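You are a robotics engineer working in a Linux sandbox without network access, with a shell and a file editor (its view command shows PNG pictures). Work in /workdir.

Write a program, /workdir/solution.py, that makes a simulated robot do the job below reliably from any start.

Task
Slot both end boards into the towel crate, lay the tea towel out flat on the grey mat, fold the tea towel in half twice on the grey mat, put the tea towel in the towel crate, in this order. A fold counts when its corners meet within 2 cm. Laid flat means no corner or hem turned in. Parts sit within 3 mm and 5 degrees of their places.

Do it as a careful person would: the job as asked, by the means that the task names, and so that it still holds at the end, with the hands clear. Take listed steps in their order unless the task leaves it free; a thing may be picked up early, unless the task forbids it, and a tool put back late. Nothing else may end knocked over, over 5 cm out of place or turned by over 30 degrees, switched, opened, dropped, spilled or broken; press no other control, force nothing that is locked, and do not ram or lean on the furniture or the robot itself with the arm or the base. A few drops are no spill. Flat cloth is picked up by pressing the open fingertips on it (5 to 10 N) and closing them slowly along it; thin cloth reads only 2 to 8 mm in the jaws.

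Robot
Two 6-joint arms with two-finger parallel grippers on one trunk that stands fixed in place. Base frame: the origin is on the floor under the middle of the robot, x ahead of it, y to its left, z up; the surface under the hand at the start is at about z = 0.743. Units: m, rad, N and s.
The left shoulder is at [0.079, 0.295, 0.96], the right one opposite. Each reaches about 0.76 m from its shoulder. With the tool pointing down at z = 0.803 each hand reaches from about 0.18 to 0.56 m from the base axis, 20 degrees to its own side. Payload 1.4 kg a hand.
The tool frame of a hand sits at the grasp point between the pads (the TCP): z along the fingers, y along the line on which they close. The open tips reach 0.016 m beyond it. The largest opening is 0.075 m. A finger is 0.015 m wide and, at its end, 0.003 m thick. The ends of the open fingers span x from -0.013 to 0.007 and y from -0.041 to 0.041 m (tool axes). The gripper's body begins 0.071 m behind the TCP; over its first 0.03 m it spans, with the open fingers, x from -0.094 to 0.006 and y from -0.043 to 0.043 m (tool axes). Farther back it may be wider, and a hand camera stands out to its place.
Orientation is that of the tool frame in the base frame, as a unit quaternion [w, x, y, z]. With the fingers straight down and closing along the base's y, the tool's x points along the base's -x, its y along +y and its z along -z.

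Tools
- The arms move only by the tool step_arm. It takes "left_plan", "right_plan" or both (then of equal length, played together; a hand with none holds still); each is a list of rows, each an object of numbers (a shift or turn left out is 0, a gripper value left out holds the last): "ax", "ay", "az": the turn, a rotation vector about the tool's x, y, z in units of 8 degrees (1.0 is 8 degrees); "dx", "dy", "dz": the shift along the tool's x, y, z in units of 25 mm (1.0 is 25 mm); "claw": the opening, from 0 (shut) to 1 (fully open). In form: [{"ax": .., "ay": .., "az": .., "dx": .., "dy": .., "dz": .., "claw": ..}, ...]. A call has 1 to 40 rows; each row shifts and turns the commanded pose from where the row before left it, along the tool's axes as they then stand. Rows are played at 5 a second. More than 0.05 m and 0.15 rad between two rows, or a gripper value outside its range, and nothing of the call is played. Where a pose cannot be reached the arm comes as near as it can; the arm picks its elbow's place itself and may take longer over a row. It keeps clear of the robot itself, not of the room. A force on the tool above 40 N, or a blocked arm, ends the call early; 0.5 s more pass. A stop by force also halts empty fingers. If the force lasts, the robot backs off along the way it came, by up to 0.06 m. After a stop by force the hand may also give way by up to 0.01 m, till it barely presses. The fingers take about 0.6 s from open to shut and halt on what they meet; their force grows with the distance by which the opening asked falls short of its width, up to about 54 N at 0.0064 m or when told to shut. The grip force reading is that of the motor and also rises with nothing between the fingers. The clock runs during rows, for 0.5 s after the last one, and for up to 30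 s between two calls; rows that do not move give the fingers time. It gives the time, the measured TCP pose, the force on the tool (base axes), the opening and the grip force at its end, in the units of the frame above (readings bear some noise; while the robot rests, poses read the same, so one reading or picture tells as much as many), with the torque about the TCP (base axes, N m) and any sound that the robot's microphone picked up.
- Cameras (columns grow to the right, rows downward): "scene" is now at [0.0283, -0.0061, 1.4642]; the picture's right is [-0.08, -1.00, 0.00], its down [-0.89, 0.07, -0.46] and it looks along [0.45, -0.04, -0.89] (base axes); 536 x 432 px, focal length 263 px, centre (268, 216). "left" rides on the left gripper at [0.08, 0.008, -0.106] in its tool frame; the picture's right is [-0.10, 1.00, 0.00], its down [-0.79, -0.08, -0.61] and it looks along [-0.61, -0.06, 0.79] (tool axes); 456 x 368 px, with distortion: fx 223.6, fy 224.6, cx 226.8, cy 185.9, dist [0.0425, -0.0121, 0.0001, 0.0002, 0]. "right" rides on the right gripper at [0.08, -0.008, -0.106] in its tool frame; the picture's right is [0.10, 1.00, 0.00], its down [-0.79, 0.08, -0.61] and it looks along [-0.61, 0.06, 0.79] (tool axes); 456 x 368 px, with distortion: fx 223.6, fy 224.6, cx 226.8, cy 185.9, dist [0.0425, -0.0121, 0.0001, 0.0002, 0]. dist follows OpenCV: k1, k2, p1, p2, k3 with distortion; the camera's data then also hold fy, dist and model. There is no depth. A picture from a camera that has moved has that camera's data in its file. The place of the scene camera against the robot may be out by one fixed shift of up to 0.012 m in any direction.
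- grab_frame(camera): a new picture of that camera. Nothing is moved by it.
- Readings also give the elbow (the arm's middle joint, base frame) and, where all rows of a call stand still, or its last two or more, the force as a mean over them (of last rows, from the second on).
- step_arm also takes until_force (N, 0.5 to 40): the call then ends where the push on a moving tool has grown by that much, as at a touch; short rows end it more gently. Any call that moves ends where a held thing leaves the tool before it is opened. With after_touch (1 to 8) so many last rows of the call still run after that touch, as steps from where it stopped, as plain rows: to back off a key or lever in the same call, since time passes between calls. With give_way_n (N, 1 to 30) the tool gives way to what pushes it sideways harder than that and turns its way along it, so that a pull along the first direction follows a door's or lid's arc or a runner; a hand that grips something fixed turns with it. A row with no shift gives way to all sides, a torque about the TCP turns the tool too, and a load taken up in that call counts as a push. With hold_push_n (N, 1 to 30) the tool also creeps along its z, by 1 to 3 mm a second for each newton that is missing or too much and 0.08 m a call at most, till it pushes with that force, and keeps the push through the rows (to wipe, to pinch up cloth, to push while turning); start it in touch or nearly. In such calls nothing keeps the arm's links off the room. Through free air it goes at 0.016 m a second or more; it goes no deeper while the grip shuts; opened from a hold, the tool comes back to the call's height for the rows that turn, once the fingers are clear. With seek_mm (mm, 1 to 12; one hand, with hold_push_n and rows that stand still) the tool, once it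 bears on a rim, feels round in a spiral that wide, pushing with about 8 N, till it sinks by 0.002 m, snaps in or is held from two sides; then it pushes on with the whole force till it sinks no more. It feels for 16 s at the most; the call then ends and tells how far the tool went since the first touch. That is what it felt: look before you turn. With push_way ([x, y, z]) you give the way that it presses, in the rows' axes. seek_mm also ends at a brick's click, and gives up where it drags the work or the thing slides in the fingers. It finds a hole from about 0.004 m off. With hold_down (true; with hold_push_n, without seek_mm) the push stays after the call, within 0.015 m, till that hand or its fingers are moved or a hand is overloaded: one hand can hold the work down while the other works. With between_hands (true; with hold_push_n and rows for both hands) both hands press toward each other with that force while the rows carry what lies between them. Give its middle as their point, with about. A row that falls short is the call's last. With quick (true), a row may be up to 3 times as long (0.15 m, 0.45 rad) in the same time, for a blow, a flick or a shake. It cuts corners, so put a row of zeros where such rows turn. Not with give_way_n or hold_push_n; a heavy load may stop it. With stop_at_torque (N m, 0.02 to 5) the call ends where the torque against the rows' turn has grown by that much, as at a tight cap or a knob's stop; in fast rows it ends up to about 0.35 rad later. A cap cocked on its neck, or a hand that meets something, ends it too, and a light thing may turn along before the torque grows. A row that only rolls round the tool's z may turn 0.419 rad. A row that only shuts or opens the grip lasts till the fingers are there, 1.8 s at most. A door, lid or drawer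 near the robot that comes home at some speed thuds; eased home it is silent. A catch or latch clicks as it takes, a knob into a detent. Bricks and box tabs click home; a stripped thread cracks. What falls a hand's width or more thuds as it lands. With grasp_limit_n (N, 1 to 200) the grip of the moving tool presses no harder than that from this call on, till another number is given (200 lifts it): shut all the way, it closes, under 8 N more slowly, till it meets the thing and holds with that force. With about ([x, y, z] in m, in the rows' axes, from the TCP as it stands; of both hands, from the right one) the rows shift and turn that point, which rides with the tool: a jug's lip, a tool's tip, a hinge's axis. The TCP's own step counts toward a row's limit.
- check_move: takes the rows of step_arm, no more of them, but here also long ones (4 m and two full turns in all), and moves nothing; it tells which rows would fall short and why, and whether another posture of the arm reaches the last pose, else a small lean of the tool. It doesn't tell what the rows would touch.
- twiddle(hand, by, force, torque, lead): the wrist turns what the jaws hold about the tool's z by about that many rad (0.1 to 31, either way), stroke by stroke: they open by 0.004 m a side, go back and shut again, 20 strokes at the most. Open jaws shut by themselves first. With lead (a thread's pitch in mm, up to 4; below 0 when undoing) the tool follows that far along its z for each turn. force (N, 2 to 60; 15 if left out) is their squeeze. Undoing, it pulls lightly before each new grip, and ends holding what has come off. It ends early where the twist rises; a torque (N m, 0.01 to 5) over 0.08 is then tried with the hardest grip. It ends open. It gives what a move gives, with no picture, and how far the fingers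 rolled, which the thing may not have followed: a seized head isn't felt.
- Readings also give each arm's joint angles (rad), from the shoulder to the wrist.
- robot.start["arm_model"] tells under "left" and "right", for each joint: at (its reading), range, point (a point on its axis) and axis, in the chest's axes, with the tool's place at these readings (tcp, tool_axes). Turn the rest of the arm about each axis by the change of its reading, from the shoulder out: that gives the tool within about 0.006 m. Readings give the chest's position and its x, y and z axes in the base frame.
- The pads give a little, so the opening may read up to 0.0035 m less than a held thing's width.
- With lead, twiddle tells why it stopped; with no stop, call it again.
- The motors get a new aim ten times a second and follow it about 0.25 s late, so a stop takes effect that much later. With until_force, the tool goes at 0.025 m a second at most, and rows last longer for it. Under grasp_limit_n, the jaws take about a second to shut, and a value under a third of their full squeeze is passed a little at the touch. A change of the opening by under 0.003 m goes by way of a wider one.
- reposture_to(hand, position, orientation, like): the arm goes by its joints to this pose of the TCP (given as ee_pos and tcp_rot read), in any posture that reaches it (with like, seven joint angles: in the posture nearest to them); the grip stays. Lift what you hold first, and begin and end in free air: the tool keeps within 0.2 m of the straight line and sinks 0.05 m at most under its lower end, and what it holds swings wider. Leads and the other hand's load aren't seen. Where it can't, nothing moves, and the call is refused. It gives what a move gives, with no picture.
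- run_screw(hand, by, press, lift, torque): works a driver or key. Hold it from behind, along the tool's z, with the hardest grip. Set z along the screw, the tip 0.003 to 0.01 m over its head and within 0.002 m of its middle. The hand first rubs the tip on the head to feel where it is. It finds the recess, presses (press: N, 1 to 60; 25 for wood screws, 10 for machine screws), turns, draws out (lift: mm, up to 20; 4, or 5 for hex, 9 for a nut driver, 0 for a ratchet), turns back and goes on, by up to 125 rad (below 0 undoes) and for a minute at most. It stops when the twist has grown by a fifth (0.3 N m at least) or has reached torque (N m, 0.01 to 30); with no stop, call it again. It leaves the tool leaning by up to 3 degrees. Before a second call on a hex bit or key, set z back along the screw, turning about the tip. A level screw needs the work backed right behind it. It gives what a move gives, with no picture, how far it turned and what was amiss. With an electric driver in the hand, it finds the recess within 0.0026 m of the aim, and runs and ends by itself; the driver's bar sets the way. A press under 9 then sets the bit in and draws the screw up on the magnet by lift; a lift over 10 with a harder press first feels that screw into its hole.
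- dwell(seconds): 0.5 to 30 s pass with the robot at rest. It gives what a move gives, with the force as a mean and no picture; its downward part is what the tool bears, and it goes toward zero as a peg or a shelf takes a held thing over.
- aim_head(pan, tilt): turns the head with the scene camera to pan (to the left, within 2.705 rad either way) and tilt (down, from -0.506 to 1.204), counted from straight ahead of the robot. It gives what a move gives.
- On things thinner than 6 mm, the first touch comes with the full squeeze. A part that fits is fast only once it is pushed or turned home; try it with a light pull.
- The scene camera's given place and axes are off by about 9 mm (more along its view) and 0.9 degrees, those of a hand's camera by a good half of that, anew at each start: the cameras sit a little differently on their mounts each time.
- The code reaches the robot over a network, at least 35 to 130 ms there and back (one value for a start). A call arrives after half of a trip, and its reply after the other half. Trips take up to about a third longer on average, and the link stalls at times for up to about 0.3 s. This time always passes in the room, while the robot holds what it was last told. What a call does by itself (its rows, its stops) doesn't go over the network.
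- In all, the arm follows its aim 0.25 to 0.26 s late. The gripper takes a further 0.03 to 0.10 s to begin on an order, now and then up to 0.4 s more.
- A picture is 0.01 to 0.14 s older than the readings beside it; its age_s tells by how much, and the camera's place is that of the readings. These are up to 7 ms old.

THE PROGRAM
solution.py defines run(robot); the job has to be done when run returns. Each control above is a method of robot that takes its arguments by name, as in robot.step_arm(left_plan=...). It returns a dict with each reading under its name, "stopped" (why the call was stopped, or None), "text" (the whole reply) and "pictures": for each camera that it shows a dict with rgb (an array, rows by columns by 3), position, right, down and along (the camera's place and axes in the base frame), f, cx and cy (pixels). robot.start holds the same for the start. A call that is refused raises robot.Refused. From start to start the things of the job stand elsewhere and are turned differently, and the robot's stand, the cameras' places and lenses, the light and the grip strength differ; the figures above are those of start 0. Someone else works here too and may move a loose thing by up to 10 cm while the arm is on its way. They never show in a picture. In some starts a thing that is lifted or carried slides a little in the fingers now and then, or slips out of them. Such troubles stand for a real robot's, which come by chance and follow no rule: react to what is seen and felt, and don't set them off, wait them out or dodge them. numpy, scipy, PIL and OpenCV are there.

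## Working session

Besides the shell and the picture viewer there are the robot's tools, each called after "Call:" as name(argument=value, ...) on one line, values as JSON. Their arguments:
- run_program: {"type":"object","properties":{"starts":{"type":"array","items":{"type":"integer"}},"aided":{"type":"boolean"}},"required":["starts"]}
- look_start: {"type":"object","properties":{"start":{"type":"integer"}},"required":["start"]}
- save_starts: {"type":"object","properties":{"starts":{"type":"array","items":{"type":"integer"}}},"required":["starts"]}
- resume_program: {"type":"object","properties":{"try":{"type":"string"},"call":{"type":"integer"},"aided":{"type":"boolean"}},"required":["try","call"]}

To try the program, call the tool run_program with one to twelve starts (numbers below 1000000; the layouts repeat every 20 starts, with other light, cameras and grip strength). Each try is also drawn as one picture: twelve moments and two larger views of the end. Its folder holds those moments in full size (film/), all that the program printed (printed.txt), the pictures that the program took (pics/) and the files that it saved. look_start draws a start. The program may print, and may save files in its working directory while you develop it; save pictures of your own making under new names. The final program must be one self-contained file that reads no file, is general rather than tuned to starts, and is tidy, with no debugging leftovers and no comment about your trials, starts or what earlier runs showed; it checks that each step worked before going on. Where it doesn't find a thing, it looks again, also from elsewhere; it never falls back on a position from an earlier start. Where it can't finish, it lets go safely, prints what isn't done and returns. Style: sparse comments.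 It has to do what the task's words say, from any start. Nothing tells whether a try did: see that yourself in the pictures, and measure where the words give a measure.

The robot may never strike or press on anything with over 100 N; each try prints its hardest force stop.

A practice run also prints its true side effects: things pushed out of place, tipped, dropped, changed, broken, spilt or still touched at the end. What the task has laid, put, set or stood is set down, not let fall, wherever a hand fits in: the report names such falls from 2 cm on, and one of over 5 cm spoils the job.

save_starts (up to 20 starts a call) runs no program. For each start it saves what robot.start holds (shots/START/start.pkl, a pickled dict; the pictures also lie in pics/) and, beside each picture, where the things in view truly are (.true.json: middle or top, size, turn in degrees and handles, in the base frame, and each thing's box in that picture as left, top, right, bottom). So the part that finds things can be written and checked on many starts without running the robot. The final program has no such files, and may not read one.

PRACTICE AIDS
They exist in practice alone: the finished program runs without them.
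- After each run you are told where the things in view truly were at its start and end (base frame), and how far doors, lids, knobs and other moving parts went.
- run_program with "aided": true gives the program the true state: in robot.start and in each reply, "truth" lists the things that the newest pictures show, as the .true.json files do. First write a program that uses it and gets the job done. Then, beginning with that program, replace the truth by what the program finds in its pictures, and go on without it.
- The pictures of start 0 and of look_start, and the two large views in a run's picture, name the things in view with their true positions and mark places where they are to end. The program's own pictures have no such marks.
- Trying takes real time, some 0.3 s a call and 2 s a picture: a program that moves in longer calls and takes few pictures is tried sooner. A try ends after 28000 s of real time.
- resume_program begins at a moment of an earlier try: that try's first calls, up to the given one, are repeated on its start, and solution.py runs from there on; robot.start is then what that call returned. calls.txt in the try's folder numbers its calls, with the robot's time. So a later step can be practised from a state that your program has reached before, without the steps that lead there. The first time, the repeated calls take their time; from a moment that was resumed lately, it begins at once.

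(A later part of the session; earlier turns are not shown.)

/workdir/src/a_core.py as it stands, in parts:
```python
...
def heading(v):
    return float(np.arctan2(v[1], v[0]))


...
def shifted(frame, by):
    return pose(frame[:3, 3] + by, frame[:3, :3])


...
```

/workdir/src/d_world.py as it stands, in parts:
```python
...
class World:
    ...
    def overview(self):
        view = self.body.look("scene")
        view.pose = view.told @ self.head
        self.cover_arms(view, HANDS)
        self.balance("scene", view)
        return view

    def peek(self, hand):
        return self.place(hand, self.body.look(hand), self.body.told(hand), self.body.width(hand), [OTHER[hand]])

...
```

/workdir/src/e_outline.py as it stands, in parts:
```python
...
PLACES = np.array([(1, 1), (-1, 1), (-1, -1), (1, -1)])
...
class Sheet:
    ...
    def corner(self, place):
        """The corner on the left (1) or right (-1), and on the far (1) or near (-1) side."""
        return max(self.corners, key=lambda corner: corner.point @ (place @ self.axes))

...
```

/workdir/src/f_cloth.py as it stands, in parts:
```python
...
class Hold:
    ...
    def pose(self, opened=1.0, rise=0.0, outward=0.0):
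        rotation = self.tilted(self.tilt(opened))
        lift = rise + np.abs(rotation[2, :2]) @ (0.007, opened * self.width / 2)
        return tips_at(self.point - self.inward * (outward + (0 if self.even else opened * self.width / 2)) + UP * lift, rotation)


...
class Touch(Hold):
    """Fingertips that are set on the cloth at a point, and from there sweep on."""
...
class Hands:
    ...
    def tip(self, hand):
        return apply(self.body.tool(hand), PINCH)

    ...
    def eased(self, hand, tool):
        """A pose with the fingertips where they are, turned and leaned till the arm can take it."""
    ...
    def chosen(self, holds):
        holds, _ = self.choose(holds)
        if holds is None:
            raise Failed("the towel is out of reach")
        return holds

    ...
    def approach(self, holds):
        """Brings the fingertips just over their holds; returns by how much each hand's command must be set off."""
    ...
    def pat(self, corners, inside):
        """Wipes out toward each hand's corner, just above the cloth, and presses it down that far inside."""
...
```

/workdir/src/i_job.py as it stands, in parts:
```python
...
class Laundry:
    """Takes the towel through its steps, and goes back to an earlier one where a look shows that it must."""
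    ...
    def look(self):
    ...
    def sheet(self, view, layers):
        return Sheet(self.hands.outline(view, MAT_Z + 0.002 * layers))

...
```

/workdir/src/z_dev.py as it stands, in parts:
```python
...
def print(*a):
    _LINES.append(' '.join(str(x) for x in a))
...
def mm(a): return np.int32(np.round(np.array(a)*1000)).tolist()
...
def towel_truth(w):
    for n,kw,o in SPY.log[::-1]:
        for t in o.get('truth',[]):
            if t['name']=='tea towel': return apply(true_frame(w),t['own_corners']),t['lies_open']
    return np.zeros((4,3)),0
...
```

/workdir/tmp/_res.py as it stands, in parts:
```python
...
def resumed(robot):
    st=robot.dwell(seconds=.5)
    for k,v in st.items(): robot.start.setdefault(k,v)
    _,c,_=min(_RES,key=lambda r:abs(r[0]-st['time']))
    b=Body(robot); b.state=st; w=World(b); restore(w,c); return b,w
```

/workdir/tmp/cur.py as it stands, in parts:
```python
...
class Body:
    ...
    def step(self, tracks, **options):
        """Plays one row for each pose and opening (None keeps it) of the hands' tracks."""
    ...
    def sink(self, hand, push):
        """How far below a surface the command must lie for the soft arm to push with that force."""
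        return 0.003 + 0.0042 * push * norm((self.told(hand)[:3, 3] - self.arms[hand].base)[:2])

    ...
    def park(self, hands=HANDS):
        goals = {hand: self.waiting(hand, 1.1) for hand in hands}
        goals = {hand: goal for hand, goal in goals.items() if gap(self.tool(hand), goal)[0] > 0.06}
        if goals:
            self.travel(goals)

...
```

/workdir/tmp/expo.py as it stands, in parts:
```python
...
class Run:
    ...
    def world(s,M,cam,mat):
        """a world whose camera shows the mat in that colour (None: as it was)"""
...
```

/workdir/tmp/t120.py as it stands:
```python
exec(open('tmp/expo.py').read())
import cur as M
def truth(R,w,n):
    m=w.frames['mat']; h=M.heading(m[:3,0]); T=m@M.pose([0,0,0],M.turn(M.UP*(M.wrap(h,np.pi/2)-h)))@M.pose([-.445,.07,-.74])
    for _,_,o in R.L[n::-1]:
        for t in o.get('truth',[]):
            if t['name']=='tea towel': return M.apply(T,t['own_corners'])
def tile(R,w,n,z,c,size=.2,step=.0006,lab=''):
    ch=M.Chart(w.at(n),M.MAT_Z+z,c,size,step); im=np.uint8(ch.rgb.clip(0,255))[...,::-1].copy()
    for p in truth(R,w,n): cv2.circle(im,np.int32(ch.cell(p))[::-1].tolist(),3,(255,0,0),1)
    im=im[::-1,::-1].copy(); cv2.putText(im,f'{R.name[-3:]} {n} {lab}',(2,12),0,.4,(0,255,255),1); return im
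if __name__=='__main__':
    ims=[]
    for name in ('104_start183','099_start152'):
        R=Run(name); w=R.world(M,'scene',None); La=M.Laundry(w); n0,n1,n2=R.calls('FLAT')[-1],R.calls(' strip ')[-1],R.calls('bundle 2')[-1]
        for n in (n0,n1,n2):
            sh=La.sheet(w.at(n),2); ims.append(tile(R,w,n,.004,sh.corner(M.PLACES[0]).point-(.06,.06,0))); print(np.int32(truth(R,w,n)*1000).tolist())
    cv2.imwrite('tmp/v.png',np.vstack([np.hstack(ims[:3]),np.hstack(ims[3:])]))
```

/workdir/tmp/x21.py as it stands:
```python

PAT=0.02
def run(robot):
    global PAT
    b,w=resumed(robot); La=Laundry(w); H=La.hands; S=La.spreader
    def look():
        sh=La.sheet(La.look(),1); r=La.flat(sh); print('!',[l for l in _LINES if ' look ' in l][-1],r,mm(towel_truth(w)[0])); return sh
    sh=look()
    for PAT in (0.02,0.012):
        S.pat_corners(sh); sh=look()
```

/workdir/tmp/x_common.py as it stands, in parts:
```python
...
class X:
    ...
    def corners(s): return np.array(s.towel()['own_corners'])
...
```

```bash
cd /workdir; sed -n 1,165p src/g_spread.py; cat src/h_fold.py; cat src/z_dev.py; cat tmp/x10.py
```

```text
# ---------------------------------------------------------------- laying the towel out

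def corner_holds(corner, hem=None):
    """Holds that pinch a corner, best across a given hem: a pleat that runs askew to the threads puckers the cloth."""
    holds = []
    for side in (-1, 0, 1):
        inward = level(heading(corner.inward) + side * np.pi / 4)
        aside = level(heading(corner.inward) - side * np.pi / 4) * (0.012 if side else 0.003)
        cost = 1.2 * (side == 0) if hem is None else 4 * abs(inward @ hem)
        holds.append(Hold(corner.point + 0.05 * inward + aside, inward, 0.042, corner, cost))
    return holds


def inner_holds(outline, rim_point):
    """Wide holds just inside a point of the rim, best along the threads."""
    near = outline.points[np.linalg.norm(outline.points - rim_point, axis=1) < 0.06]
    mark = Corner(rim_point, unit(near.mean(0) - rim_point), 0.0)
    threads = np.angle(outline.weave(rim_point + 0.03 * mark.inward, 0.048)) / 4
    ways = [level(threads + eighth * np.pi / 4) for eighth in range(8)]
    return [Hold(rim_point + (0.024 + 0.01 * way @ mark.inward) * mark.inward + 0.03 * way, way, 0.06, mark,
                 1.6 - 0.3 * way @ mark.inward + eighth % 2) for eighth, way in enumerate(ways) if way @ mark.inward >= 0]


def rough_holds(outline, rim_point):
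    corners = [corner for corner in outline.corners if corner.quality > 0.4 and norm(corner.point - rim_point) < 0.04]
    return sum(map(corner_holds, corners), inner_holds(outline, rim_point))


class Spreader:
    """Opens the towel by hanging it from ever better holds and drawing it over the mat."""

    def __init__(self, hands):
        self.hands, self.world, self.body = hands, hands.world, hands.body
        self.middle = self.world.frames["mat"][:3, 3] + (-0.025, 0.005, 0)
        self.chance = np.random.default_rng(0)
        self.ways, self.shares = [], []

    def take_anywhere(self, outline):
        """Pinches the clearest corner, or else a place that sticks out far."""
        centre, best = outline.points.mean(0), (None, np.inf)
        places = [(corner.point, 6 * corner.quality) for corner in outline.corners if corner.quality > 0.45]
        places += [(outline.rim[(outline.rim @ level(angle)).argmax()], 0.0) for angle in np.arange(8) * np.pi / 4]
        for point, worth in places:
            hand = nearer_hand(point)
            holds, cost = self.hands.choose({hand: rough_holds(outline, point)})
            worth += 40 * min(norm(point - centre), 0.13)
            cost += 2 * abs(norm((point - self.body.arms[hand].base)[:2]) - 0.4) - worth + self.chance.random()
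            best = min(best, (holds, cost), key=lambda option: option[1])
        if best[0] is None:
            raise Failed("the towel is out of reach")
        self.hands.pinch(best[0])
        return next(iter(best[0]))

    def take_outmost(self, hand, outline, angle):
        """Pinches the towel where it reaches farthest toward a heading, or near there."""
        for turned in (0, 0.5, -0.5, 1, -1):
            holds, _ = self.hands.choose({hand: rough_holds(outline, outline.rim[(outline.rim @ level(angle + turned)).argmax()])})
            if holds:
                return self.hands.pinch(holds)
        raise Failed("the towel is out of reach")

    def hang(self, hand):
        """How far the towel hangs down from a hand."""
        view = self.world.overview()
        eye, tip = view.pose[:3, 3], self.hands.tip(hand)
        lowest = self.hands.outline(view).points[:, 0].min(initial=1.0)
        length = tip[2] - eye[2] + (eye[2] - CLOTH_Z) * (tip[0] - eye[0]) / (lowest - eye[0])
        note('hang', length, mm(tip[2] - towel_truth(self.world)[0][:, 2]))
        return length

    def trail(self, hand):
        """Hangs the towel from one hand and draws it over the mat; the other hand takes the corner that trails."""
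        hands, side, y = self.hands, SIDE[hand], self.middle[1]
        start = hands.tip(hand)
        hands.carry({hand: [at(start, max(start[2], 0.9)), (0.45, (start[1] + y + side * 0.2) / 2, 1.13), (0.46, y + side * 0.1, 1.27),
                            (0.46, y - side * 0.06, 1.25)]}, {hand: downward(-side * 0.7)}, 0.22)
        scale = np.clip(self.hang(hand) / 0.5, 0.6, 1)
        line = ((0.46, -0.06, 0.507), (0.46, 0.09, 0.447), (0.44, 0.26, 0.327), (0.42, 0.39, 0.177))
        hands.carry({hand: [(x, y + side * scale * aside, MAT_Z + scale * rise) for x, aside, rise in line]}, {hand: downward()}, 0.17)
        for _ in range(3):
            outline, tip = hands.outline(), hands.tip(hand)
            short = side * y - (side * outline.rim[:, 1]).min()
            if short < 0.0 or abs(tip[1]) > 0.5:
                break
            hands.carry({hand: [tip + (0, side * (short + 0.04), 0)]}, {hand: downward()}, 0.12)
        self.take_outmost(OTHER[hand], outline, -side * np.pi / 2)

    def drape(self):
        """Hangs the towel taut between both hands and lays it over the mat toward the robot; returns its span."""
        hands, (x, y, _) = self.hands, self.middle
        half = max(hands.span() / 2 - 0.003, 0.08)
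        hands.swing({hand: np.array([x + 0.04, y + SIDE[hand] * half, 1.1]) for hand in HANDS}, dict.fromkeys(HANDS, downward()))
        span = hands.tauten()
        goals = {hand: Hold((x - 0.135, y + 0.01 + SIDE[hand] * min(span, 0.46) / 2), level(0), 0) for hand in HANDS}
        for goal in goals.values():
            goal.rotation = downward()
        hands.lay(goals, skimming(level(np.pi), TOWEL[1] - 0.03, 0.09, 0.04))
        return span

    def neighbour(self, outline):
        """The hand that is to change its hold, and its corner: the end of a long hem that runs on top to the other hand."""
        options = []
        for hand, corner in itertools.product(HANDS, outline.corners):
            hem = at(self.hands.tip(OTHER[hand]), CLOTH_Z) - corner.point
            if hem[0] < -0.09 and norm(hem) > 0.33:
                inside = np.cross(UP, unit(hem)) * np.sign(np.cross(hem, corner.inward)[2])
                weave = outline.weave(corner.point + hem / 2 + 0.045 * inside, 0.055)
                options.append(((weave * np.exp(-4j * heading(hem))).real + 0.5 * corner.quality, hand, corner))
        note('neighbours', [(round(a, 2), h, mm(c.point[:2]), round(c.quality, 2)) for a, h, c in options])
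        return max(options, key=lambda option: option[0], default=(0, None, None))[1:]

    def open_up(self, outline, top=None):
        """One try to get from any heap, or a bundle's top corner, by way of two opposite corners to a towel that lies about open."""
        hands, self.ways, self.shares = self.hands, [True], []
        holds = top is not None and hands.choose({"right": inner_holds(outline, top)})[0]
        if holds:
            hands.pinch(holds)
        self.trail("right" if holds else self.take_anywhere(outline))
        if self.drape() > 0.39:
            outline = hands.outline()
            hand, corner = self.neighbour(outline)
            if hand and outline.area < 0.73 * TOWEL.prod():
                hands.let_go([hand])
                hands.pinch(hands.chosen({hand: rough_holds(outline, corner.point)}))
                self.drape()
        hands.let_go(HANDS)

    def hem_holds(self, sheet, hem):
        """The best holds of both hands on the ends of a hem, and their cost."""
        along = unit(hem[1].point - hem[0].point)
        holds = {corner: corner_holds(corner, along) if corner.quality > 0.2 else rough_holds(sheet.outline, corner.point)
                 for corner in hem}
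        options = [self.hands.choose({hand: holds[corner] for hand, corner in zip(HANDS, ends)})
                   for ends in (hem, hem[::-1]) if unit(ends[1].point - ends[0].point)[1] < 0.3]
        return min(options, key=lambda option: option[1])

    def relay(self, sheet):
        """Takes a long hem by its corners and lays the towel down anew, toward the robot or, more smoothly, away from it."""
        hands, options = self.hands, []
        for hem in sheet.sides[::2]:
            holds, cost = self.hem_holds(sheet, hem)
            if holds:
                left, right = (holds[hand].mark.point for hand in HANDS)
                toward, quality = bool(np.cross(left - right, UP) @ (sheet.centre - left) > 0), min(corner.quality for corner in hem)
                repeats = len(list(itertools.takewhile(lambda way: way == toward, reversed(self.ways))))
                options.append((0.3 * cost - quality + 0.9 * repeats + 0.3 * self.chance.random(), toward, holds))
        if not options:
            return self.open_up(sheet.outline)
        _, toward, holds = min(options, key=lambda option: option[0])
        note('relay', toward)
        self.ways.append(toward)
        hands.pinch(holds)
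        self.lay_out(holds, toward)

    def lay_out(self, holds, toward):
        hands, way = self.hands, level(np.pi * toward)
        hands.rise(HANDS, 0.025)
        goals = conveying(holds, self.middle + (0, 0.005, 0) + way * (0.15 if toward else 0.132), np.pi / 2, hands.tauten(0.006) + 0.005)
        goals = hands.choose({hand: [goal] for hand, goal in goals.items()})[0] or goals
        hands.lay(goals, laying(way, (0.39 if toward else 0.31, 0.285), (0.25, 0.235), (0.065, 0.07), (0.015, 0.05)))
        hands.unpinch(goals)

    def pat_corners(self, sheet):


# ---------------------------------------------------------------- folding and stowing

def on_side(sheet, side):
    """The point of the rim in the middle of a side."""
    a, b = (corner.point for corner in side)
    inward = np.cross(UP, unit(b - a))
    return sheet.outline.edge((a + b) / 2, inward * np.sign(inward @ (sheet.centre - a)))


class Folder:
    """Folds the towel lengthwise, turns one end of the strip over onto the other and stows the bundle."""

    def __init__(self, hands):
        self.hands, self.world, self.body = hands, hands.world, hands.body
        self.allowance = 0.016

    def fold(self, sheet):
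        """Lifts the open towel by its middle line, so that its halves hang together, and lays it down."""
        hands, way = self.hands, -level(0.2)
        marks = sorted((on_side(sheet, side) for side in sheet.sides[1::2]), key=lambda mark: -mark.point[1])
        nearer = -0.008 * sheet.axes[1]
        holds = hands.chosen({hand: [Hold(mark.point + 0.014 * mark.inward + nearer, np.cross(UP, mark.inward), 0.045, mark, even=True)]
                              for hand, mark in zip(HANDS, marks)})
        hands.pinch(holds)
        hands.rise(HANDS, 0.025)
        middle = self.world.frames["mat"][:3, 3] + way * 0.08 + (0, 0.012, 0)
        goals = conveying(holds, middle, heading(way) - np.pi / 2, hands.tauten(0.005) + 0.006)
        hands.lay(goals, laying(way, (0.28, 0.16), (0.27, 0.145), (0.13, 0.11), (0.03, 0.025), (0.0, 0.018)))
        hands.leave_crease(goals, way)

    def end(self, sheet, side):
        """The middle of the left (1) or right (-1) end of a folded towel."""
        return on_side(sheet, [sheet.corner(np.array([side, far])) for far in (-1, 1)])

    def fold_again(self, strip):
        """Brings one end of the strip onto the other; it is laid a little short, since ploughing draws it on."""
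        hands, creep = self.hands, -self.allowance * strip.axes[0]
        hem, *corners = (at(place.point + creep, MAT_Z) for place in (self.end(strip, 1), *map(strip.corner, PLACES[::-3])))
        hold = hands.chosen({"right": [Scoop(self.end(strip, -1), 0.062, 4.0, comb=0.012)]})["right"]
        hands.scoop("right", hold)
        way = hem - strip.axes[0] * Scoop.PLEAT - hold.point
        line = [hold.point + share * way + UP * (0.02 + 0.85 * norm(way) * min(share, 1 - share)) for share in np.linspace(0.125, 1, 15)]
        hands.carry({"right": line}, {"right": hold.rotation}, 0.09)
        hands.unroll("right", hold.rotation, Corner(hem, -hold.inward, 0), corners, 0.008)

    def allow_for(self, shortfall):
        self.allowance = np.clip(self.allowance - 0.7 * (shortfall - 0.01), 0.005, 0.05)

    def stow(self, sheet):
        """Draws the bundle by its crease over the side wall into the crate, so that it never hangs free."""
        hands, crate = self.hands, self.world.frames["crate"]
        hold = Scoop(self.end(sheet, -1), 0.056, 7.0)
        hold.sides = (-1,)
        hands.scoop("right", hands.chosen({"right": [hold]})["right"])
        way = crate[:3, 1] * np.sign(crate[:3, 1] @ (crate[:3, 3] - hold.point))
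        floor, upright = at(crate[:3, 3], TABLE_Z + PLANK), {"right": downward(heading(way) + np.pi / 2)}
        hands.carry({"right": np.linspace(hands.tip("right"), floor - way * 0.246 + UP * 0.03, 5)[1:]}, upright, 0.08)
        view = self.world.overview()
        if not self.world.crate_stays(view):
            raise Failed("the crate has been moved")
        trailing = ((hands.tip("right") - hands.outline(view, MAT_Z + 0.006).points) @ way).max(initial=0)
        end = np.clip(trailing - 0.098, 0.072, 0.1)
        note('trailing', trailing, end)
        line = laying(way, (0.246, 0.03), (0.226, 0.04), (0.156, 0.105), (0.05 - end, 0.105), (0.022 - end, 0.06), (-end, 0.014))
        hands.carry({"right": floor + line}, upright, 0.045)
        steps = [(0.012, 0.0), (0.012, 0.014), *((rise, 0.022) for rise in (0.014, 0.03, 0.05, 0.08))]
        self.body.step({"right": [(tips_at(floor + UP * rise + way * min(end - width / 6, 0.102 - width / 2), upright["right"]), width)
                                  for rise, width in steps]})

import pickle as _pickle, time as _time, traceback as _tb
class _Spy:
    def __init__(s, robot):
        s.r=robot; s.start=robot.start; s.Refused=robot.Refused; s.log=[('start',{},robot.start)]; s.n=0; s.time=0; s.truth=robot.start.get('truth')
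        if 'arm_model' not in s.start: s.start['arm_model']=_ARM_MODEL
    def __getattr__(s, name):
        def call(**kw):
            out=getattr(s.r,name)(**kw); s.n+=1
            s.log.append((name,kw,{k:v for k,v in out.items() if k!='text' or out['stopped'] or 'sound' in out['text'] or len(kw)>2}))
            s.time=out.get('time',s.time)
            if 'truth' in out: s.truth=out['truth']
            return out
        return call
_run=run
import builtins as _bi
_LINES=[]
def print(*a):
    _LINES.append(' '.join(str(x) for x in a))
def note(*a):
    print(f'[{SPY.n} {SPY.time:.0f}s]',*[np.round(np.asarray(x,float),4).tolist() if isinstance(x,(np.ndarray,float,np.floating)) else x for x in a])
def run(robot):
    global SPY
    SPY=_Spy(robot); t=_time.time(); c=_time.process_time()
    try: _run(SPY)
    except Exception: print('CRASH',_tb.format_exc()[-600:])
    _pickle.dump(SPY.log,open('log.pkl','wb'))
    _pickle.dump(_CAL,open('cals.pkl','wb'))
    open('out.txt','w').write('\n'.join(_LINES)+'\n')
    for l in _LINES:
        if l.startswith(('CRASH','Not done','Done','!')): _bi.print(l)
    _bi.print('wall',round(_time.time()-t),'cpu',round(_time.process_time()-c))
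def mm(a): return np.int32(np.round(np.array(a)*1000)).tolist()
def true_frame(w):
    m=w.frames['mat']; h=heading(m[:3,0]); return m@pose([0,0,0],turn(UP*(wrap(h,np.pi/2)-h)))@pose([-.445,.07,-.74])
def towel_truth(w):
    for n,kw,o in SPY.log[::-1]:
        for t in o.get('truth',[]):
            if t['name']=='tea towel': return apply(true_frame(w),t['own_corners']),t['lies_open']
    return np.zeros((4,3)),0
def seed(): return int(abs(SPY.start['pictures']['scene']['rgb'].astype(int).sum()))
_CAL={}
def _keep(name):
    f=getattr(World,name)
    def g(w,*a,**k):
        v=f(w,*a,**k)
        _CAL[SPY.n]=dict(pose=v.pose,frames=dict(w.frames),head=w.head,mount=dict(w.mount),command=dict(w.body.command),drift={h:(d.values,d.doubt) for h,d in w.body.drift.items()})
        return v
    setattr(World,name,g)
_keep('overview'); _keep('peek')
def restore(w,c):
    A=np.array
    w.frames={k:A(v) for k,v in c['frames'].items()}; w.head=A(c['head']); w.mount={k:A(v) for k,v in c['mount'].items()}
    for h,(v,d) in c['drift'].items(): D=w.body.drift[h]; D.values=A(v); D.doubt=A(d); D.settled=True; w.body.command[h]=A(c['command'][h])
def truth_of(name):
    return [(mm(t.get('centre',t.get('top'))),t.get('yaw'),t.get('tilt')) for t in SPY.truth or [] if t['name']==name]
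def nearest_corner(w,p):
    d=np.linalg.norm((towel_truth(w)[0]-p)[:,:2],axis=1); return 'c%d:%d'%(d.argmin(),1000*d.min())
def dev_look(w,t,cam='scene'):
    w.overview() if cam=='scene' else w.peek(cam) if cam else None
    c,o=towel_truth(w); note(t,mm(c),o)

DEV_END=800; DEV_STOP=1150; _IDX=[0,1,2,3]
def _T(L): return towel_truth(L.world)[0][_IDX]
def dev_flat(L,sh):
    c,o=towel_truth(L.world); _IDX[:]=[int((c@(p@sh.axes)).argmax()) for p in PLACES]
    if 'dev_pick' in globals(): dev_pick()
    note('FLAT',o)
def dev_state(L,view):
    if not L.done: return
    sh=L.sheet(view,min(2*L.done,6)); lt,rt,rb,lb=c=_T(L); A=sh.axes.T; D=np.linalg.norm((c[:,None]-c)[...,:2],axis=2)
    note('STATE',L.done,'%.2f'%sh.share,mm(sh.lengths.T.ravel()),'lt,rt,rb-lb',mm((c[:3]-lb)@A),'gaps',mm([D[0,3],D[1,2],D.max()]))
def dev_strip(L,sh,found):
    lt,rt,rb,lb=_T(L); A=sh.axes.T
    note('strip',*['true %s seen %s %.2f B %d q %.1f |'%(mm((b-t)@A*p),mm((sh.corner(p).point-q)@A*p),sc,mm(sh.breadth(p[0])),sh.corner(p).quality) for p,t,b,(q,sc) in zip(PLACES,(lt,rt),(lb,rb),found)])
def spread(c): return mm(np.linalg.norm((c[:,None]-c)[...,:2],axis=2).max()),mm(np.linalg.norm(c[:,None]-c,axis=2).max())
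def dev_bundle(L,sh,n,top,sc,out,below):
    c=_T(L); A=sh.axes.T
    note('bundle',L.done,n,'top',mm((top-below)@A),'%.2f'%sc,'out',mm((out-below)@A),*(['err',mm((top-c[2])@A),'lt,rt,rb',mm((c[:3]-c[3])@A),'spread',*spread(c)] if n==0 else [mm(sh.size)]))
def dev_done(L):
    note('DONE',*spread(_T(L))); return SPY.time>DEV_END
def dev_end(w,J):
    print('! END',round(SPY.time),'spread',*spread(towel_truth(w)[0]))

Body.force=lambda s,h:np.array(s.state[h+"_wrist_force"])
```

```bash
cd /workdir; ./mkres tmp/x21.py 104_start176:199
```

```text
(no output)
```

Call:
resume_program(try="104_start176", call=199, aided=true)

```text
start 176: the program ran to its end; ended at 415 s after 18 calls; force stops 0; side effects: none; picture: runs/106_start176/film.png
truly, at the start (base frame, m): end board middle [0.285, 0.325, 0.778], turned -110.0 degrees; end board middle [0.332, 0.309, 0.778], turned -110.0 degrees; tea towel middle [0.498, 0.309, 0.759], its own corners [[0.451, 0.386, 0.741], [0.403, 0.274, 0.741], [0.595, 0.3, 0.741], [0.554, 0.376, 0.741]], 24% lying open; grey mat top [0.445, -0.07, 0.743], turned -90.0 degrees; towel crate top [0.405, -0.465, 0.748], turned -90.0 degrees; board rest middle [0.309, 0.317, 0.75], turned -110.0 degrees; towel crate middle [0.405, -0.465, 0.77], turned -90.0 degrees
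truly, at the end (base frame, m): end board middle [0.24, -0.465, 0.781], turned 90.0 degrees; end board middle [0.57, -0.466, 0.781], turned -90.0 degrees; tea towel middle [0.395, -0.072, 0.744], its own corners [[0.247, -0.298, 0.746], [0.562, -0.277, 0.756], [0.542, 0.156, 0.744], [0.227, 0.138, 0.744]], 100% lying open; grey mat top [0.445, -0.07, 0.743], turned -90.0 degrees; towel crate top [0.405, -0.465, 0.748], turned -90.0 degrees; towel crate middle [0.405, -0.465, 0.77], turned -90.0 degrees; board rest middle [0.308, 0.317, 0.75], turned -109.0 degrees
! [2 370s] look 1.01 1.0 [0.7, 0.3, 0.6, 0.6] [432, 444, 325, 315] dent 7 True [[251, -299, 747], [564, -276, 759], [549, 152, 745], [237, 134, 744]]
! [10 392s] look 1.01 1.0 [0.9, 0.3, 0.6, 0.8] [435, 444, 326, 319] dent 5 True [[252, -299, 746], [565, -278, 757], [547, 153, 744], [232, 136, 744]]
! [18 415s] look 1.02 1.0 [0.9, 0.3, 0.7, 0.7] [437, 444, 327, 323] dent 5 True [[251, -299, 746], [566, -279, 756], [547, 154, 744], [231, 137, 744]]
wall 47 cpu 4
```

```bash
cd /workdir; ls runs/106_start176/pics | head -30; cat runs/106_start176/out.txt | head -30; ls runs/106_start176/film
```

```text
236_scene.json
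236_scene.png
238_scene.json
238_scene.png
247_scene.json
247_scene.png
256_scene.json
256_scene.png
[2 370s] crate 198 0.9429 0.0004
[2 370s] look 1.01 1.0 [0.7, 0.3, 0.6, 0.6] [432, 444, 325, 315] dent 7
[2 370s] flaws [(2, 0.97), (3, 0.95), (6, 0.96), (3, 0.96)]
! [2 370s] look 1.01 1.0 [0.7, 0.3, 0.6, 0.6] [432, 444, 325, 315] dent 7 True [[251, -299, 747], [564, -276, 759], [549, 152, 745], [237, 134, 744]]
[10 392s] crate 195 0.9242 0.0001
[10 392s] look 1.01 1.0 [0.9, 0.3, 0.6, 0.8] [435, 444, 326, 319] dent 5
[10 392s] flaws [(3, 0.97), (2, 0.94), (7, 0.96), (4, 0.96)]
! [10 392s] look 1.01 1.0 [0.9, 0.3, 0.6, 0.8] [435, 444, 326, 319] dent 5 True [[252, -299, 746], [565, -278, 757], [547, 153, 744], [232, 136, 744]]
[18 415s] crate 193 0.9147 0.0
[18 415s] look 1.02 1.0 [0.9, 0.3, 0.7, 0.7] [437, 444, 327, 323] dent 5
[18 415s] flaws [(1, 0.96), (3, 0.94), (6, 0.96), (1, 0.97)]
! [18 415s] look 1.02 1.0 [0.9, 0.3, 0.7, 0.7] [437, 444, 327, 323] dent 5 True [[251, -299, 746], [566, -279, 756], [547, 154, 744], [231, 137, 744]]
00_0s.png
01_30s.png
02_55s.png
03_86s.png
04_108s.png
05_138s.png
06_178s.png
07_222s.png
08_273s.png
09_342s.png
10_391s.png
11_415s.png
```

View /workdir/runs/106_start176/film.png

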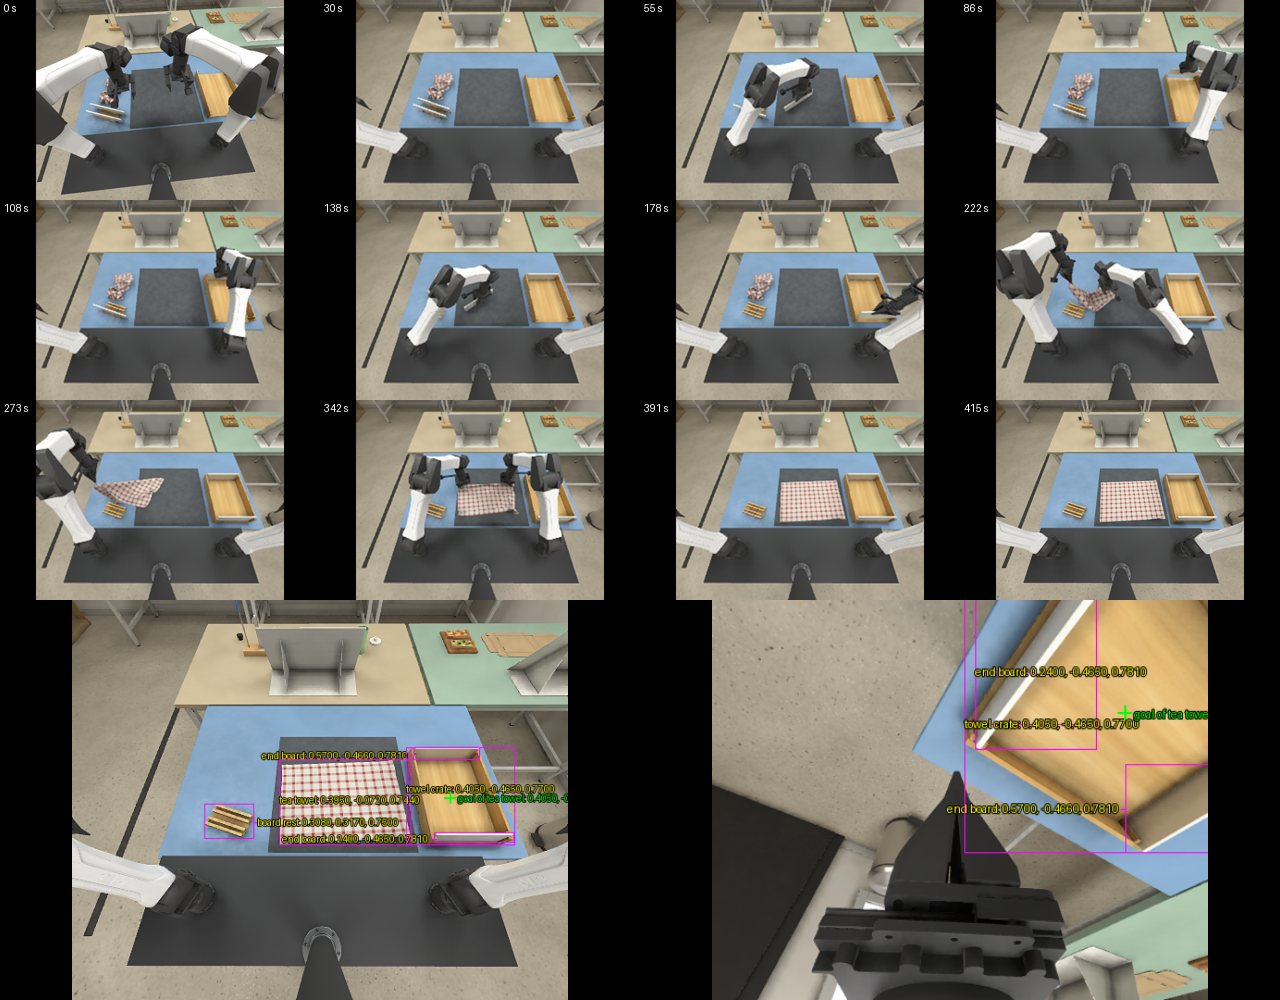

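```bash
cd /workdir; cat > tmp/x22.py <<'E'

PAT=0.02
def run(robot):
    b,w=resumed(robot); La=Laundry(w); H=La.hands; S=La.spreader
    sh=La.sheet(La.look(),1)
    c=sh.corner(PLACES[1]); print('!',mm(c.point),mm(towel_truth(w)[0]))
    holds=H.chosen({'right':[Touch(c.point+0.07*c.inward, heading(c.inward)+e*np.pi/4, -0.025*c.inward, 0.075) for e in range(4)]})
    H.approach(holds); w.peek('right')
    for inside in (0.004,):
        H.pat({'right':c},inside); w.peek('right'); print('!',inside,mm(towel_truth(w)[0]))
    b.park(); w.overview(); print('!',mm(towel_truth(w)[0]))
E
./mkres tmp/x22.py 104_start176:199
```

```text
(no output)
```

Call:
resume_program(try="104_start176", call=199, aided=true)

```text
start 176: the program ran to its end; ended at 388 s after 11 calls; force stops 0; side effects: none; picture: runs/107_start176/film.png
truly, at the start (base frame, m): end board middle [0.285, 0.325, 0.778], turned -110.0 degrees; end board middle [0.332, 0.309, 0.778], turned -110.0 degrees; tea towel middle [0.498, 0.309, 0.759], its own corners [[0.451, 0.386, 0.741], [0.403, 0.274, 0.741], [0.595, 0.3, 0.741], [0.554, 0.376, 0.741]], 24% lying open; grey mat top [0.445, -0.07, 0.743], turned -90.0 degrees; towel crate top [0.405, -0.465, 0.748], turned -90.0 degrees; board rest middle [0.309, 0.317, 0.75], turned -110.0 degrees; towel crate middle [0.405, -0.465, 0.77], turned -90.0 degrees
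truly, at the end (base frame, m): end board middle [0.24, -0.465, 0.781], turned 90.0 degrees; end board middle [0.57, -0.466, 0.781], turned -90.0 degrees; tea towel middle [0.396, -0.074, 0.745], its own corners [[0.247, -0.298, 0.747], [0.562, -0.278, 0.755], [0.544, 0.154, 0.745], [0.233, 0.135, 0.744]], 100% lying open; grey mat top [0.445, -0.07, 0.743], turned -90.0 degrees; towel crate top [0.405, -0.465, 0.748], turned -90.0 degrees; towel crate middle [0.405, -0.465, 0.77], turned -90.0 degrees; board rest middle [0.308, 0.317, 0.75], turned -109.0 degrees
! [573, -288, 745] [[251, -299, 747], [564, -276, 759], [549, 152, 745], [237, 134, 744]]
! 0.004 [[251, -299, 747], [566, -280, 755], [549, 152, 745], [237, 134, 744]]
! [[251, -299, 747], [566, -280, 755], [549, 152, 745], [237, 134, 744]]
wall 18 cpu 2
```

```bash
cd /workdir; ls runs/107_start176/pics; cat > tmp/t122.py <<'E'
import cv2,glob,numpy as np
fs=sorted(glob.glob('runs/107_start176/pics/*right.png'))
ims=[cv2.resize(cv2.imread(f),None,fx=1.8,fy=1.8,interpolation=cv2.INTER_CUBIC) for f in fs]
cv2.imwrite('tmp/v.png',np.hstack(ims))
E
./py tmp/t122.py
```

```text
237_scene.json
237_scene.png
239_scene.json
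239_scene.png
242_right.json
242_right.png
246_right.json
246_right.png
248_scene.json
248_scene.png
```

View /workdir/tmp/v.png

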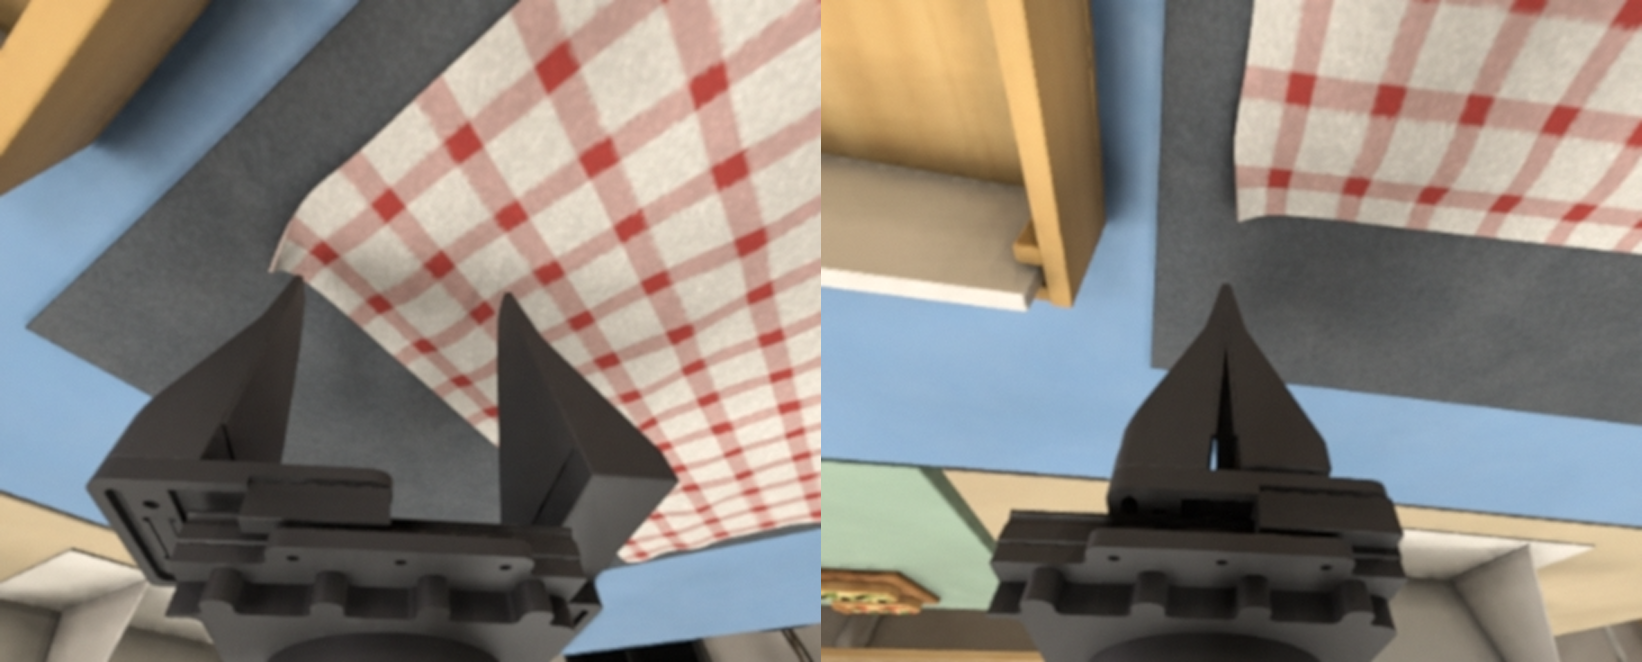

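```bash
cd /workdir; cat tmp/t121.py; ./py tmp/t121.py | tail -60
```

```text
__name__='x'; exec(open('tmp/t120.py').read())
rows=[]
for d in sorted(glob.glob('runs/104_*')+glob.glob('runs/099_*')):
    R=Run(d[5:]); 
    if not R.calls('FLAT'): continue
    w=R.world(M,'scene',None)
    for n0 in R.calls('FLAT'):
        n1=[n for n in R.calls('STATE 1') if n>n0]
        if not n1: continue
        c=truth(R,w,n0); idx=[int((c[:,:2]@p[::-1]).argmax()) for p in M.PLACES]; c=c[idx]; s=truth(R,w,n1[0])[idx]
        tw=[l for l in R.out if ' relay ' in l and int(l.split()[0][1:])<n0][-1].split()[-1][0]
        for t,b,nm in ((0,3,'L'),(1,2,'R')):
            rows.append((round(1000*M.norm((s[t]-s[b])[:2])),d[-3:],n1[0],nm,tw,'flat z far/near',round(1000*c[t,2]-744),round(1000*c[b,2]-744),'len',round(1000*M.norm((c[t]-c[b])[:2])),'strip z',round(1000*s[t,2]-744),round(1000*s[b,2]-744)))
rows.sort()
for r in rows:
    if r[0]>8 or r[7]>4: print(*r)
print(len(rows),'far raised',[(r[0],r[6]) for r in rows if r[6]>4])
1 176 425 L F flat z far/near 0 13 len 310 strip z 3 1
2 157 236 R 2 flat z far/near 0 5 len 316 strip z 2 0
2 179 300 L T flat z far/near 2 12 len 310 strip z 8 0
3 174 508 R T flat z far/near 1 9 len 313 strip z 5 0
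5 176 270 L F flat z far/near 1 5 len 315 strip z 6 0
5 180 281 L F flat z far/near 2 9 len 312 strip z 1 0
7 182 326 L T flat z far/near 0 7 len 313 strip z 2 0
9 179 300 R T flat z far/near 0 1 len 315 strip z 0 0
9 180 327 L F flat z far/near 0 1 len 314 strip z 1 0
9 180 327 R F flat z far/near 0 0 len 316 strip z 1 0
11 180 235 L T flat z far/near 0 0 len 316 strip z 1 0
11 181 417 L T flat z far/near 0 0 len 317 strip z 0 0
13 151 359 R 2 flat z far/near 18 1 len 307 strip z 20 0
13 181 480 R T flat z far/near 0 0 len 317 strip z 2 0
14 159 379 L 2 flat z far/near 0 0 len 316 strip z 1 1
15 179 226 L T flat z far/near 0 0 len 308 strip z 2 0
17 157 496 R 2 flat z far/near 21 0 len 307 strip z 22 4
18 176 217 R F flat z far/near 15 3 len 314 strip z 20 0
20 175 405 R F flat z far/near 0 12 len 312 strip z 19 15
22 172 275 R T flat z far/near 17 2 len 306 strip z 19 0
22 181 417 R T flat z far/near 0 0 len 316 strip z 1 3
27 183 350 L F flat z far/near 3 10 len 312 strip z 4 0
34 159 379 R 2 flat z far/near 1 2 len 314 strip z 0 0
80 far raised [(2, 7), (3, 9), (4, 15), (4, 6), (5, 8), (6, 16), (13, 18), (17, 21), (18, 15), (22, 17)]
```

```bash
cd /workdir; cat src/e_outline.py
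```

```text
# ---------------------------------------------------------------- seeing the towel

CLOTH_Z = MAT_Z + 0.002
STRIPE = 0.034
PLACES = np.array([(1, 1), (-1, 1), (-1, -1), (1, -1)])


class Corner:
    """A corner of the towel's outline, with the way along its middle into the cloth."""

    def __init__(self, point, inward, quality):
        self.point, self.inward, self.quality = point, inward, quality


class Outline:
    """The towel in a chart: its area, its rim and those corners at which two hems meet."""

    def __init__(self, chart):
        self.chart, rgb = chart, chart.rgb
        red = reddish(rgb) & chart.seen
        warmth = rgb[..., 0] / (rgb[..., 2] + 1)
        light = ((rgb[..., 0] > 145) & (warmth > 0.87) | (rgb[..., 0] > 70) & (warmth > 1.02)) & ~wooden(rgb)
        mask = (red | light | chart.glare) & chart.seen & morph(red, cv2.MORPH_DILATE, 0.034 / chart.step)
        mask = ndimage.binary_fill_holes(morph(mask, cv2.MORPH_CLOSE, 0.005 / chart.step))
        labels, count = ndimage.label(morph(mask, cv2.MORPH_OPEN, 1))
        stripes = ndimage.sum(red, labels, np.arange(count + 1)) * chart.step ** 2
        self.mask = (labels > 0) & (stripes > max(1e-4, 0.05 * stripes[1:].max(initial=0)))[labels]
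        self.points = chart.points[self.mask]
        self.area = len(self.points) * chart.step ** 2
        self.clear = ~morph(np.pad(~chart.seen[1:-1, 1:-1], 1, constant_values=True), cv2.MORPH_DILATE, 3)
        contours, _ = cv2.findContours(self.mask.astype(np.uint8), cv2.RETR_EXTERNAL, cv2.CHAIN_APPROX_NONE)
        self.loops = [loop[:, 0, ::-1] for loop in contours]
        self.rim = chart.point(np.concatenate([np.zeros((0, 2)), *(loop[self.clear[tuple(loop.T)]] for loop in self.loops)]))
        self.redness = np.log((rgb[..., 0] + 4) / (rgb[..., 1] + 4))
        self.corners = [corner for loop in self.loops for corner in self.corners_of(loop)]

    def weave(self, point, radius):
        """The direction of the stripes round a point, times four, as a complex number that is 1 long where they agree."""
        offsets = (self.points - point)[:, :2]
        near = np.linalg.norm(offsets, axis=1) < radius
        if near.sum() < 20:
            return 0j
        redness = self.redness[self.mask][near]
        angles = np.linspace(0, np.pi, 24, endpoint=False)
        waves = np.exp(2j * np.pi / STRIPE * offsets[near] @ np.array([np.cos(angles), np.sin(angles)]))
        power = np.abs((redness - redness.mean()) @ waves) ** 4 + 1e-12
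        return power @ np.exp(4j * angles) / power.sum()

    def nearest(self, point):
        gaps = np.linalg.norm((self.points - point)[:, :2], axis=1)
        if gaps.min(initial=1) > 0.035:
            raise Failed("the towel is no longer where it was seen")
        return self.points[gaps.argmin()]

    def edge(self, point, inward, reach=0.04):
        """The rim near a point, as met by one who comes along inward."""
        offsets = self.points - point
        near = (np.abs(offsets @ np.cross(UP, inward)) < 0.012) & (np.abs(offsets @ inward) < reach)
        if not near.any():
            raise Failed("the towel is no longer where it was seen")
        return Corner(point + inward * (offsets[near] @ inward).min(), inward, 0.0)

    def corner_toward(self, inward):
        """The outmost corner as met by one who comes along inward; a mere point of the rim has no quality."""
        if not len(self.points):
            raise Unseen("the towel is not to be seen")
        outmost = Corner(self.points[(self.points @ inward).argmin()], inward, 0.0)
        found = [corner for corner in self.corners if corner.inward @ inward > 0.8 and norm(corner.point - outmost.point) < 0.04]
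        return max([outmost, *found], key=lambda corner: corner.quality)

    def corners_of(self, loop):
        points = ndimage.gaussian_filter1d(self.chart.point(loop), 1.0, axis=0, mode="wrap")
        run = np.r_[0, np.cumsum(np.linalg.norm(np.diff(points, axis=0), axis=1))]
        even = np.searchsorted(run, np.arange(0, run[-1], 0.002))
        points, clear = points[even], self.clear[tuple(loop[even].T)]
        if len(points) < 60:
            return
        ahead, behind = np.roll(points, -12, 0) - points, points - np.roll(points, 12, 0)
        bend = -np.arctan2(np.cross(behind, ahead)[:, 2], (behind * ahead).sum(1))
        bend *= np.sign(cv2.contourArea(np.float32(loop[:, ::-1]), True))
        for index in np.nonzero((bend > 0.9) & (bend == ndimage.maximum_filter1d(bend, 21, mode="wrap")))[0]:
            if not clear[np.arange(index - 14, index + 15) % len(points)].all():
                continue
            sides = [(index + way * np.arange(4, 22)) % len(points) for way in (1, -1)]
            sides = [points[side[clear[side]]] for side in sides]
            ways = [np.linalg.svd(side - side.mean(0))[2][0] for side in sides]
            ways = [way * np.sign(way @ (side[-1] - side[0])) for way, side in zip(ways, sides)]
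            if abs(ways[0] @ ways[1]) > 0.5:
                continue
            along = np.linalg.lstsq(np.c_[ways[0], -ways[1]], sides[1].mean(0) - sides[0].mean(0), rcond=None)[0][0]
            tip, inward = sides[0].mean(0) + along * ways[0], unit(ways[0] + ways[1])
            weave = self.weave(tip + 0.035 * inward, 0.048)
            twist = abs(np.angle(-weave * np.exp(-4j * heading(inward)))) / 4
            faults = np.array([ways[0] @ ways[1] / 0.35, twist / 0.2, norm(tip - points[index]) / 0.012, max(0.45 - abs(weave), 0) / 0.3])
            quality = float(np.exp(-faults @ faults))
            if quality > 0.1:
                yield Corner(tip, inward, quality)


class Sheet:
    """An outline taken as a rectangle: its corners in turn, the first two on a long side."""

    def __init__(self, outline):
        if not len(outline.points):
            raise Unseen("the towel is not to be seen")
        self.outline, self.centre = outline, outline.points.mean(0)
        box = cv2.boxPoints(cv2.minAreaRect(np.float32(outline.points[:, :2])))
        box = np.roll(box, int(norm(box[1] - box[0]) < norm(box[2] - box[1])), 0)
        self.corners = [outline.corner_toward(at(unit(unit(before - point) + unit(after - point)), 0))
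                        for before, point, after in zip(np.roll(box, 1, 0), box, np.roll(box, -1, 0))]
        self.sides = list(zip(self.corners, self.corners[1:] + self.corners[:1]))
        self.lengths = np.array([norm(a.point - b.point) for a, b in self.sides]).reshape(2, 2)
        self.share = outline.area / TOWEL.prod()
        self.square = min(corner.quality for corner in self.corners)
        self.size, along = np.linalg.norm(box[1:3] - box[:2], axis=1), at(unit(box[1] - box[0]), 0)
        self.axes = np.array([along, np.cross(along, UP)]) * np.sign(along[1] + 1e-9)

    def corner(self, place):
        """The corner on the left (1) or right (-1), and on the far (1) or near (-1) side."""
        return max(self.corners, key=lambda corner: corner.point @ (place @ self.axes))

    def outmost(self, way):
        return self.outline.points[(self.outline.points @ (way @ self.axes)).argmax()]

    def dent(self):
        """How far the rim lies, at the most, inside the full towel as fitted to the corners."""
        corners = np.array([self.corner(place).point for place in PLACES])
        spin = np.angle((corners[:, :2] @ (1, 1j)) @ ((PLACES * TOWEL) @ (-1j, 1)))
        offsets = (self.outline.rim - corners.mean(0)) @ np.array([level(spin + np.pi / 2), level(spin)]).T
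        return (TOWEL / 2 - np.abs(offsets)).min(1).max()

    def measures(self, size, slack):
        return (np.abs(self.lengths - size) < slack).all() and abs(self.outline.area / np.prod(size) - 1.05) < 0.22

    def breadth(self, side):
        """The mean width near the left (1) or right (-1) end."""
        depths = (self.corner(np.array([side, 1])).point - self.outline.points) @ self.axes[0] * side
        return (np.abs(depths - 0.09) < 0.04).sum() * self.outline.chart.step ** 2 / 0.08


class Pattern:
    """Where the stripes run on the flat towel: by them the top layer of a pile is told from those below."""

    STEP, PATCH, REACH = 0.001, 0.046, (-0.008, 0.05)

    def __init__(self, sheet):
        outline, waves = sheet.outline, 0
        for place in PLACES:
            corner = sheet.corner(place).point
            hems = np.array([unit(sheet.corner(place * flip).point - corner) for flip in ((-1, 1), (1, -1))])
            depths = (outline.points - corner) @ np.linalg.pinv(hems)
            near = (np.abs(depths - 0.005 - STRIPE) < STRIPE).all(1)
            redness = outline.redness[outline.mask][near]
            spots = place * (TOWEL / 2 - depths[near] + 0.002)
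            waves = waves + (redness - redness.sum() / max(near.sum(), 1)) @ np.exp(2j * np.pi / STRIPE * spots)
        self.phases = np.angle(waves)

    def find(self, sheet, place, spot, facing=1):
        """Where a spot of the towel (in halves of its size) lies on top at that corner of a pile, and how well it matches."""
        outline, start = sheet.outline, sheet.corner(place).point
        spots = spot * TOWEL / 2 - facing * np.outer(np.arange(0.004, self.PATCH, self.STEP), place)
        stripes = np.maximum(np.cos(2 * np.pi / STRIPE * spots - self.phases), -0.2)
        patch = np.float32(stripes[:, :1] + stripes[:, 1] + 0.7 * stripes[:, :1] * stripes[:, 1])
        depths = np.arange(self.REACH[0], self.REACH[1] + self.PATCH, self.STEP)
        grid, found = np.stack(np.meshgrid(depths, depths, indexing="ij"), -1), []
        for twists in itertools.product((0, -0.1, 0.1, -0.2, 0.2), repeat=2):
            inward = np.array([-side * turn(UP * twist) @ axis for side, twist, axis in zip(place, twists, sheet.axes)])
            cells = outline.chart.cell(start + (grid + 0.004) @ inward)
            redness, bare = (sample(np.float32(values), cells[..., ::-1]) for values in (outline.redness, ~outline.mask))
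            scores = cv2.matchTemplate(redness, patch, cv2.TM_CCOEFF_NORMED)
            beside = cv2.matchTemplate(bare, np.ones_like(patch), cv2.TM_CCORR) / patch.size
            merits = scores - 3 * beside - 5 * grid[:len(scores), :len(scores)].sum(-1) - 0.6 * np.square(twists).sum()
            for cell in np.argwhere(scores == ndimage.maximum_filter(scores, 21)):
                found.append((merits[tuple(cell)], start + grid[tuple(cell)] @ inward, scores[tuple(cell)]))
        return max(found, key=lambda match: match[0])[1:]
```

```bash
cd /workdir; cat > tmp/x22.py <<'E'

PAT=0.02
def press(H,corners,inside,push,secs):
        self=H
        body, holds, tracks, ups = self.body, {}, {}, {}
        for hand, corner in corners.items():
            start = corner.point + (inside + 0.025) * corner.inward
            holds[hand] = [Touch(start, heading(corner.inward) + eighth * np.pi / 4, -0.025 * corner.inward, 0.0) for eighth in range(4)]
        holds = self.chosen(holds)
        for hand, offset in self.approach(holds).items():
            low = -body.sink(hand, push)
            steps = [(0, 0.007), (0.33, 0.005), (0.67, 0.005), *((1, rise) for rise in (0.004, 0, low / 2, low, low, 0, 0.02, 0.04, 0.06))]
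            t = [(self.eased(hand, shifted(holds[hand].pose(1, rise), offset + share * holds[hand].sweep)), None) for share, rise in steps]
            tracks[hand],ups[hand]=t[:8],t[8:]
        body.step(tracks); H.world.peek('right'); print('! down',mm(H.tip('right')),mm(towel_truth(H.world)[0][1]))
        SPY.dwell(seconds=secs)
        body.step(ups); H.world.peek('right'); print('! up',mm(towel_truth(H.world)[0][1]))
def run(robot):
    b,w=resumed(robot); La=Laundry(w); H=La.hands; S=La.spreader
    sh=La.sheet(La.look(),1)
    c=sh.corner(PLACES[1]); print('!',mm(c.point),mm(towel_truth(w)[0]))
    press(H,{'right':c},0.008,8,5)
    press(H,{'right':c},0.004,8,5)
E
./mkres tmp/x22.py 104_start176:199
```

```text
(no output)
```

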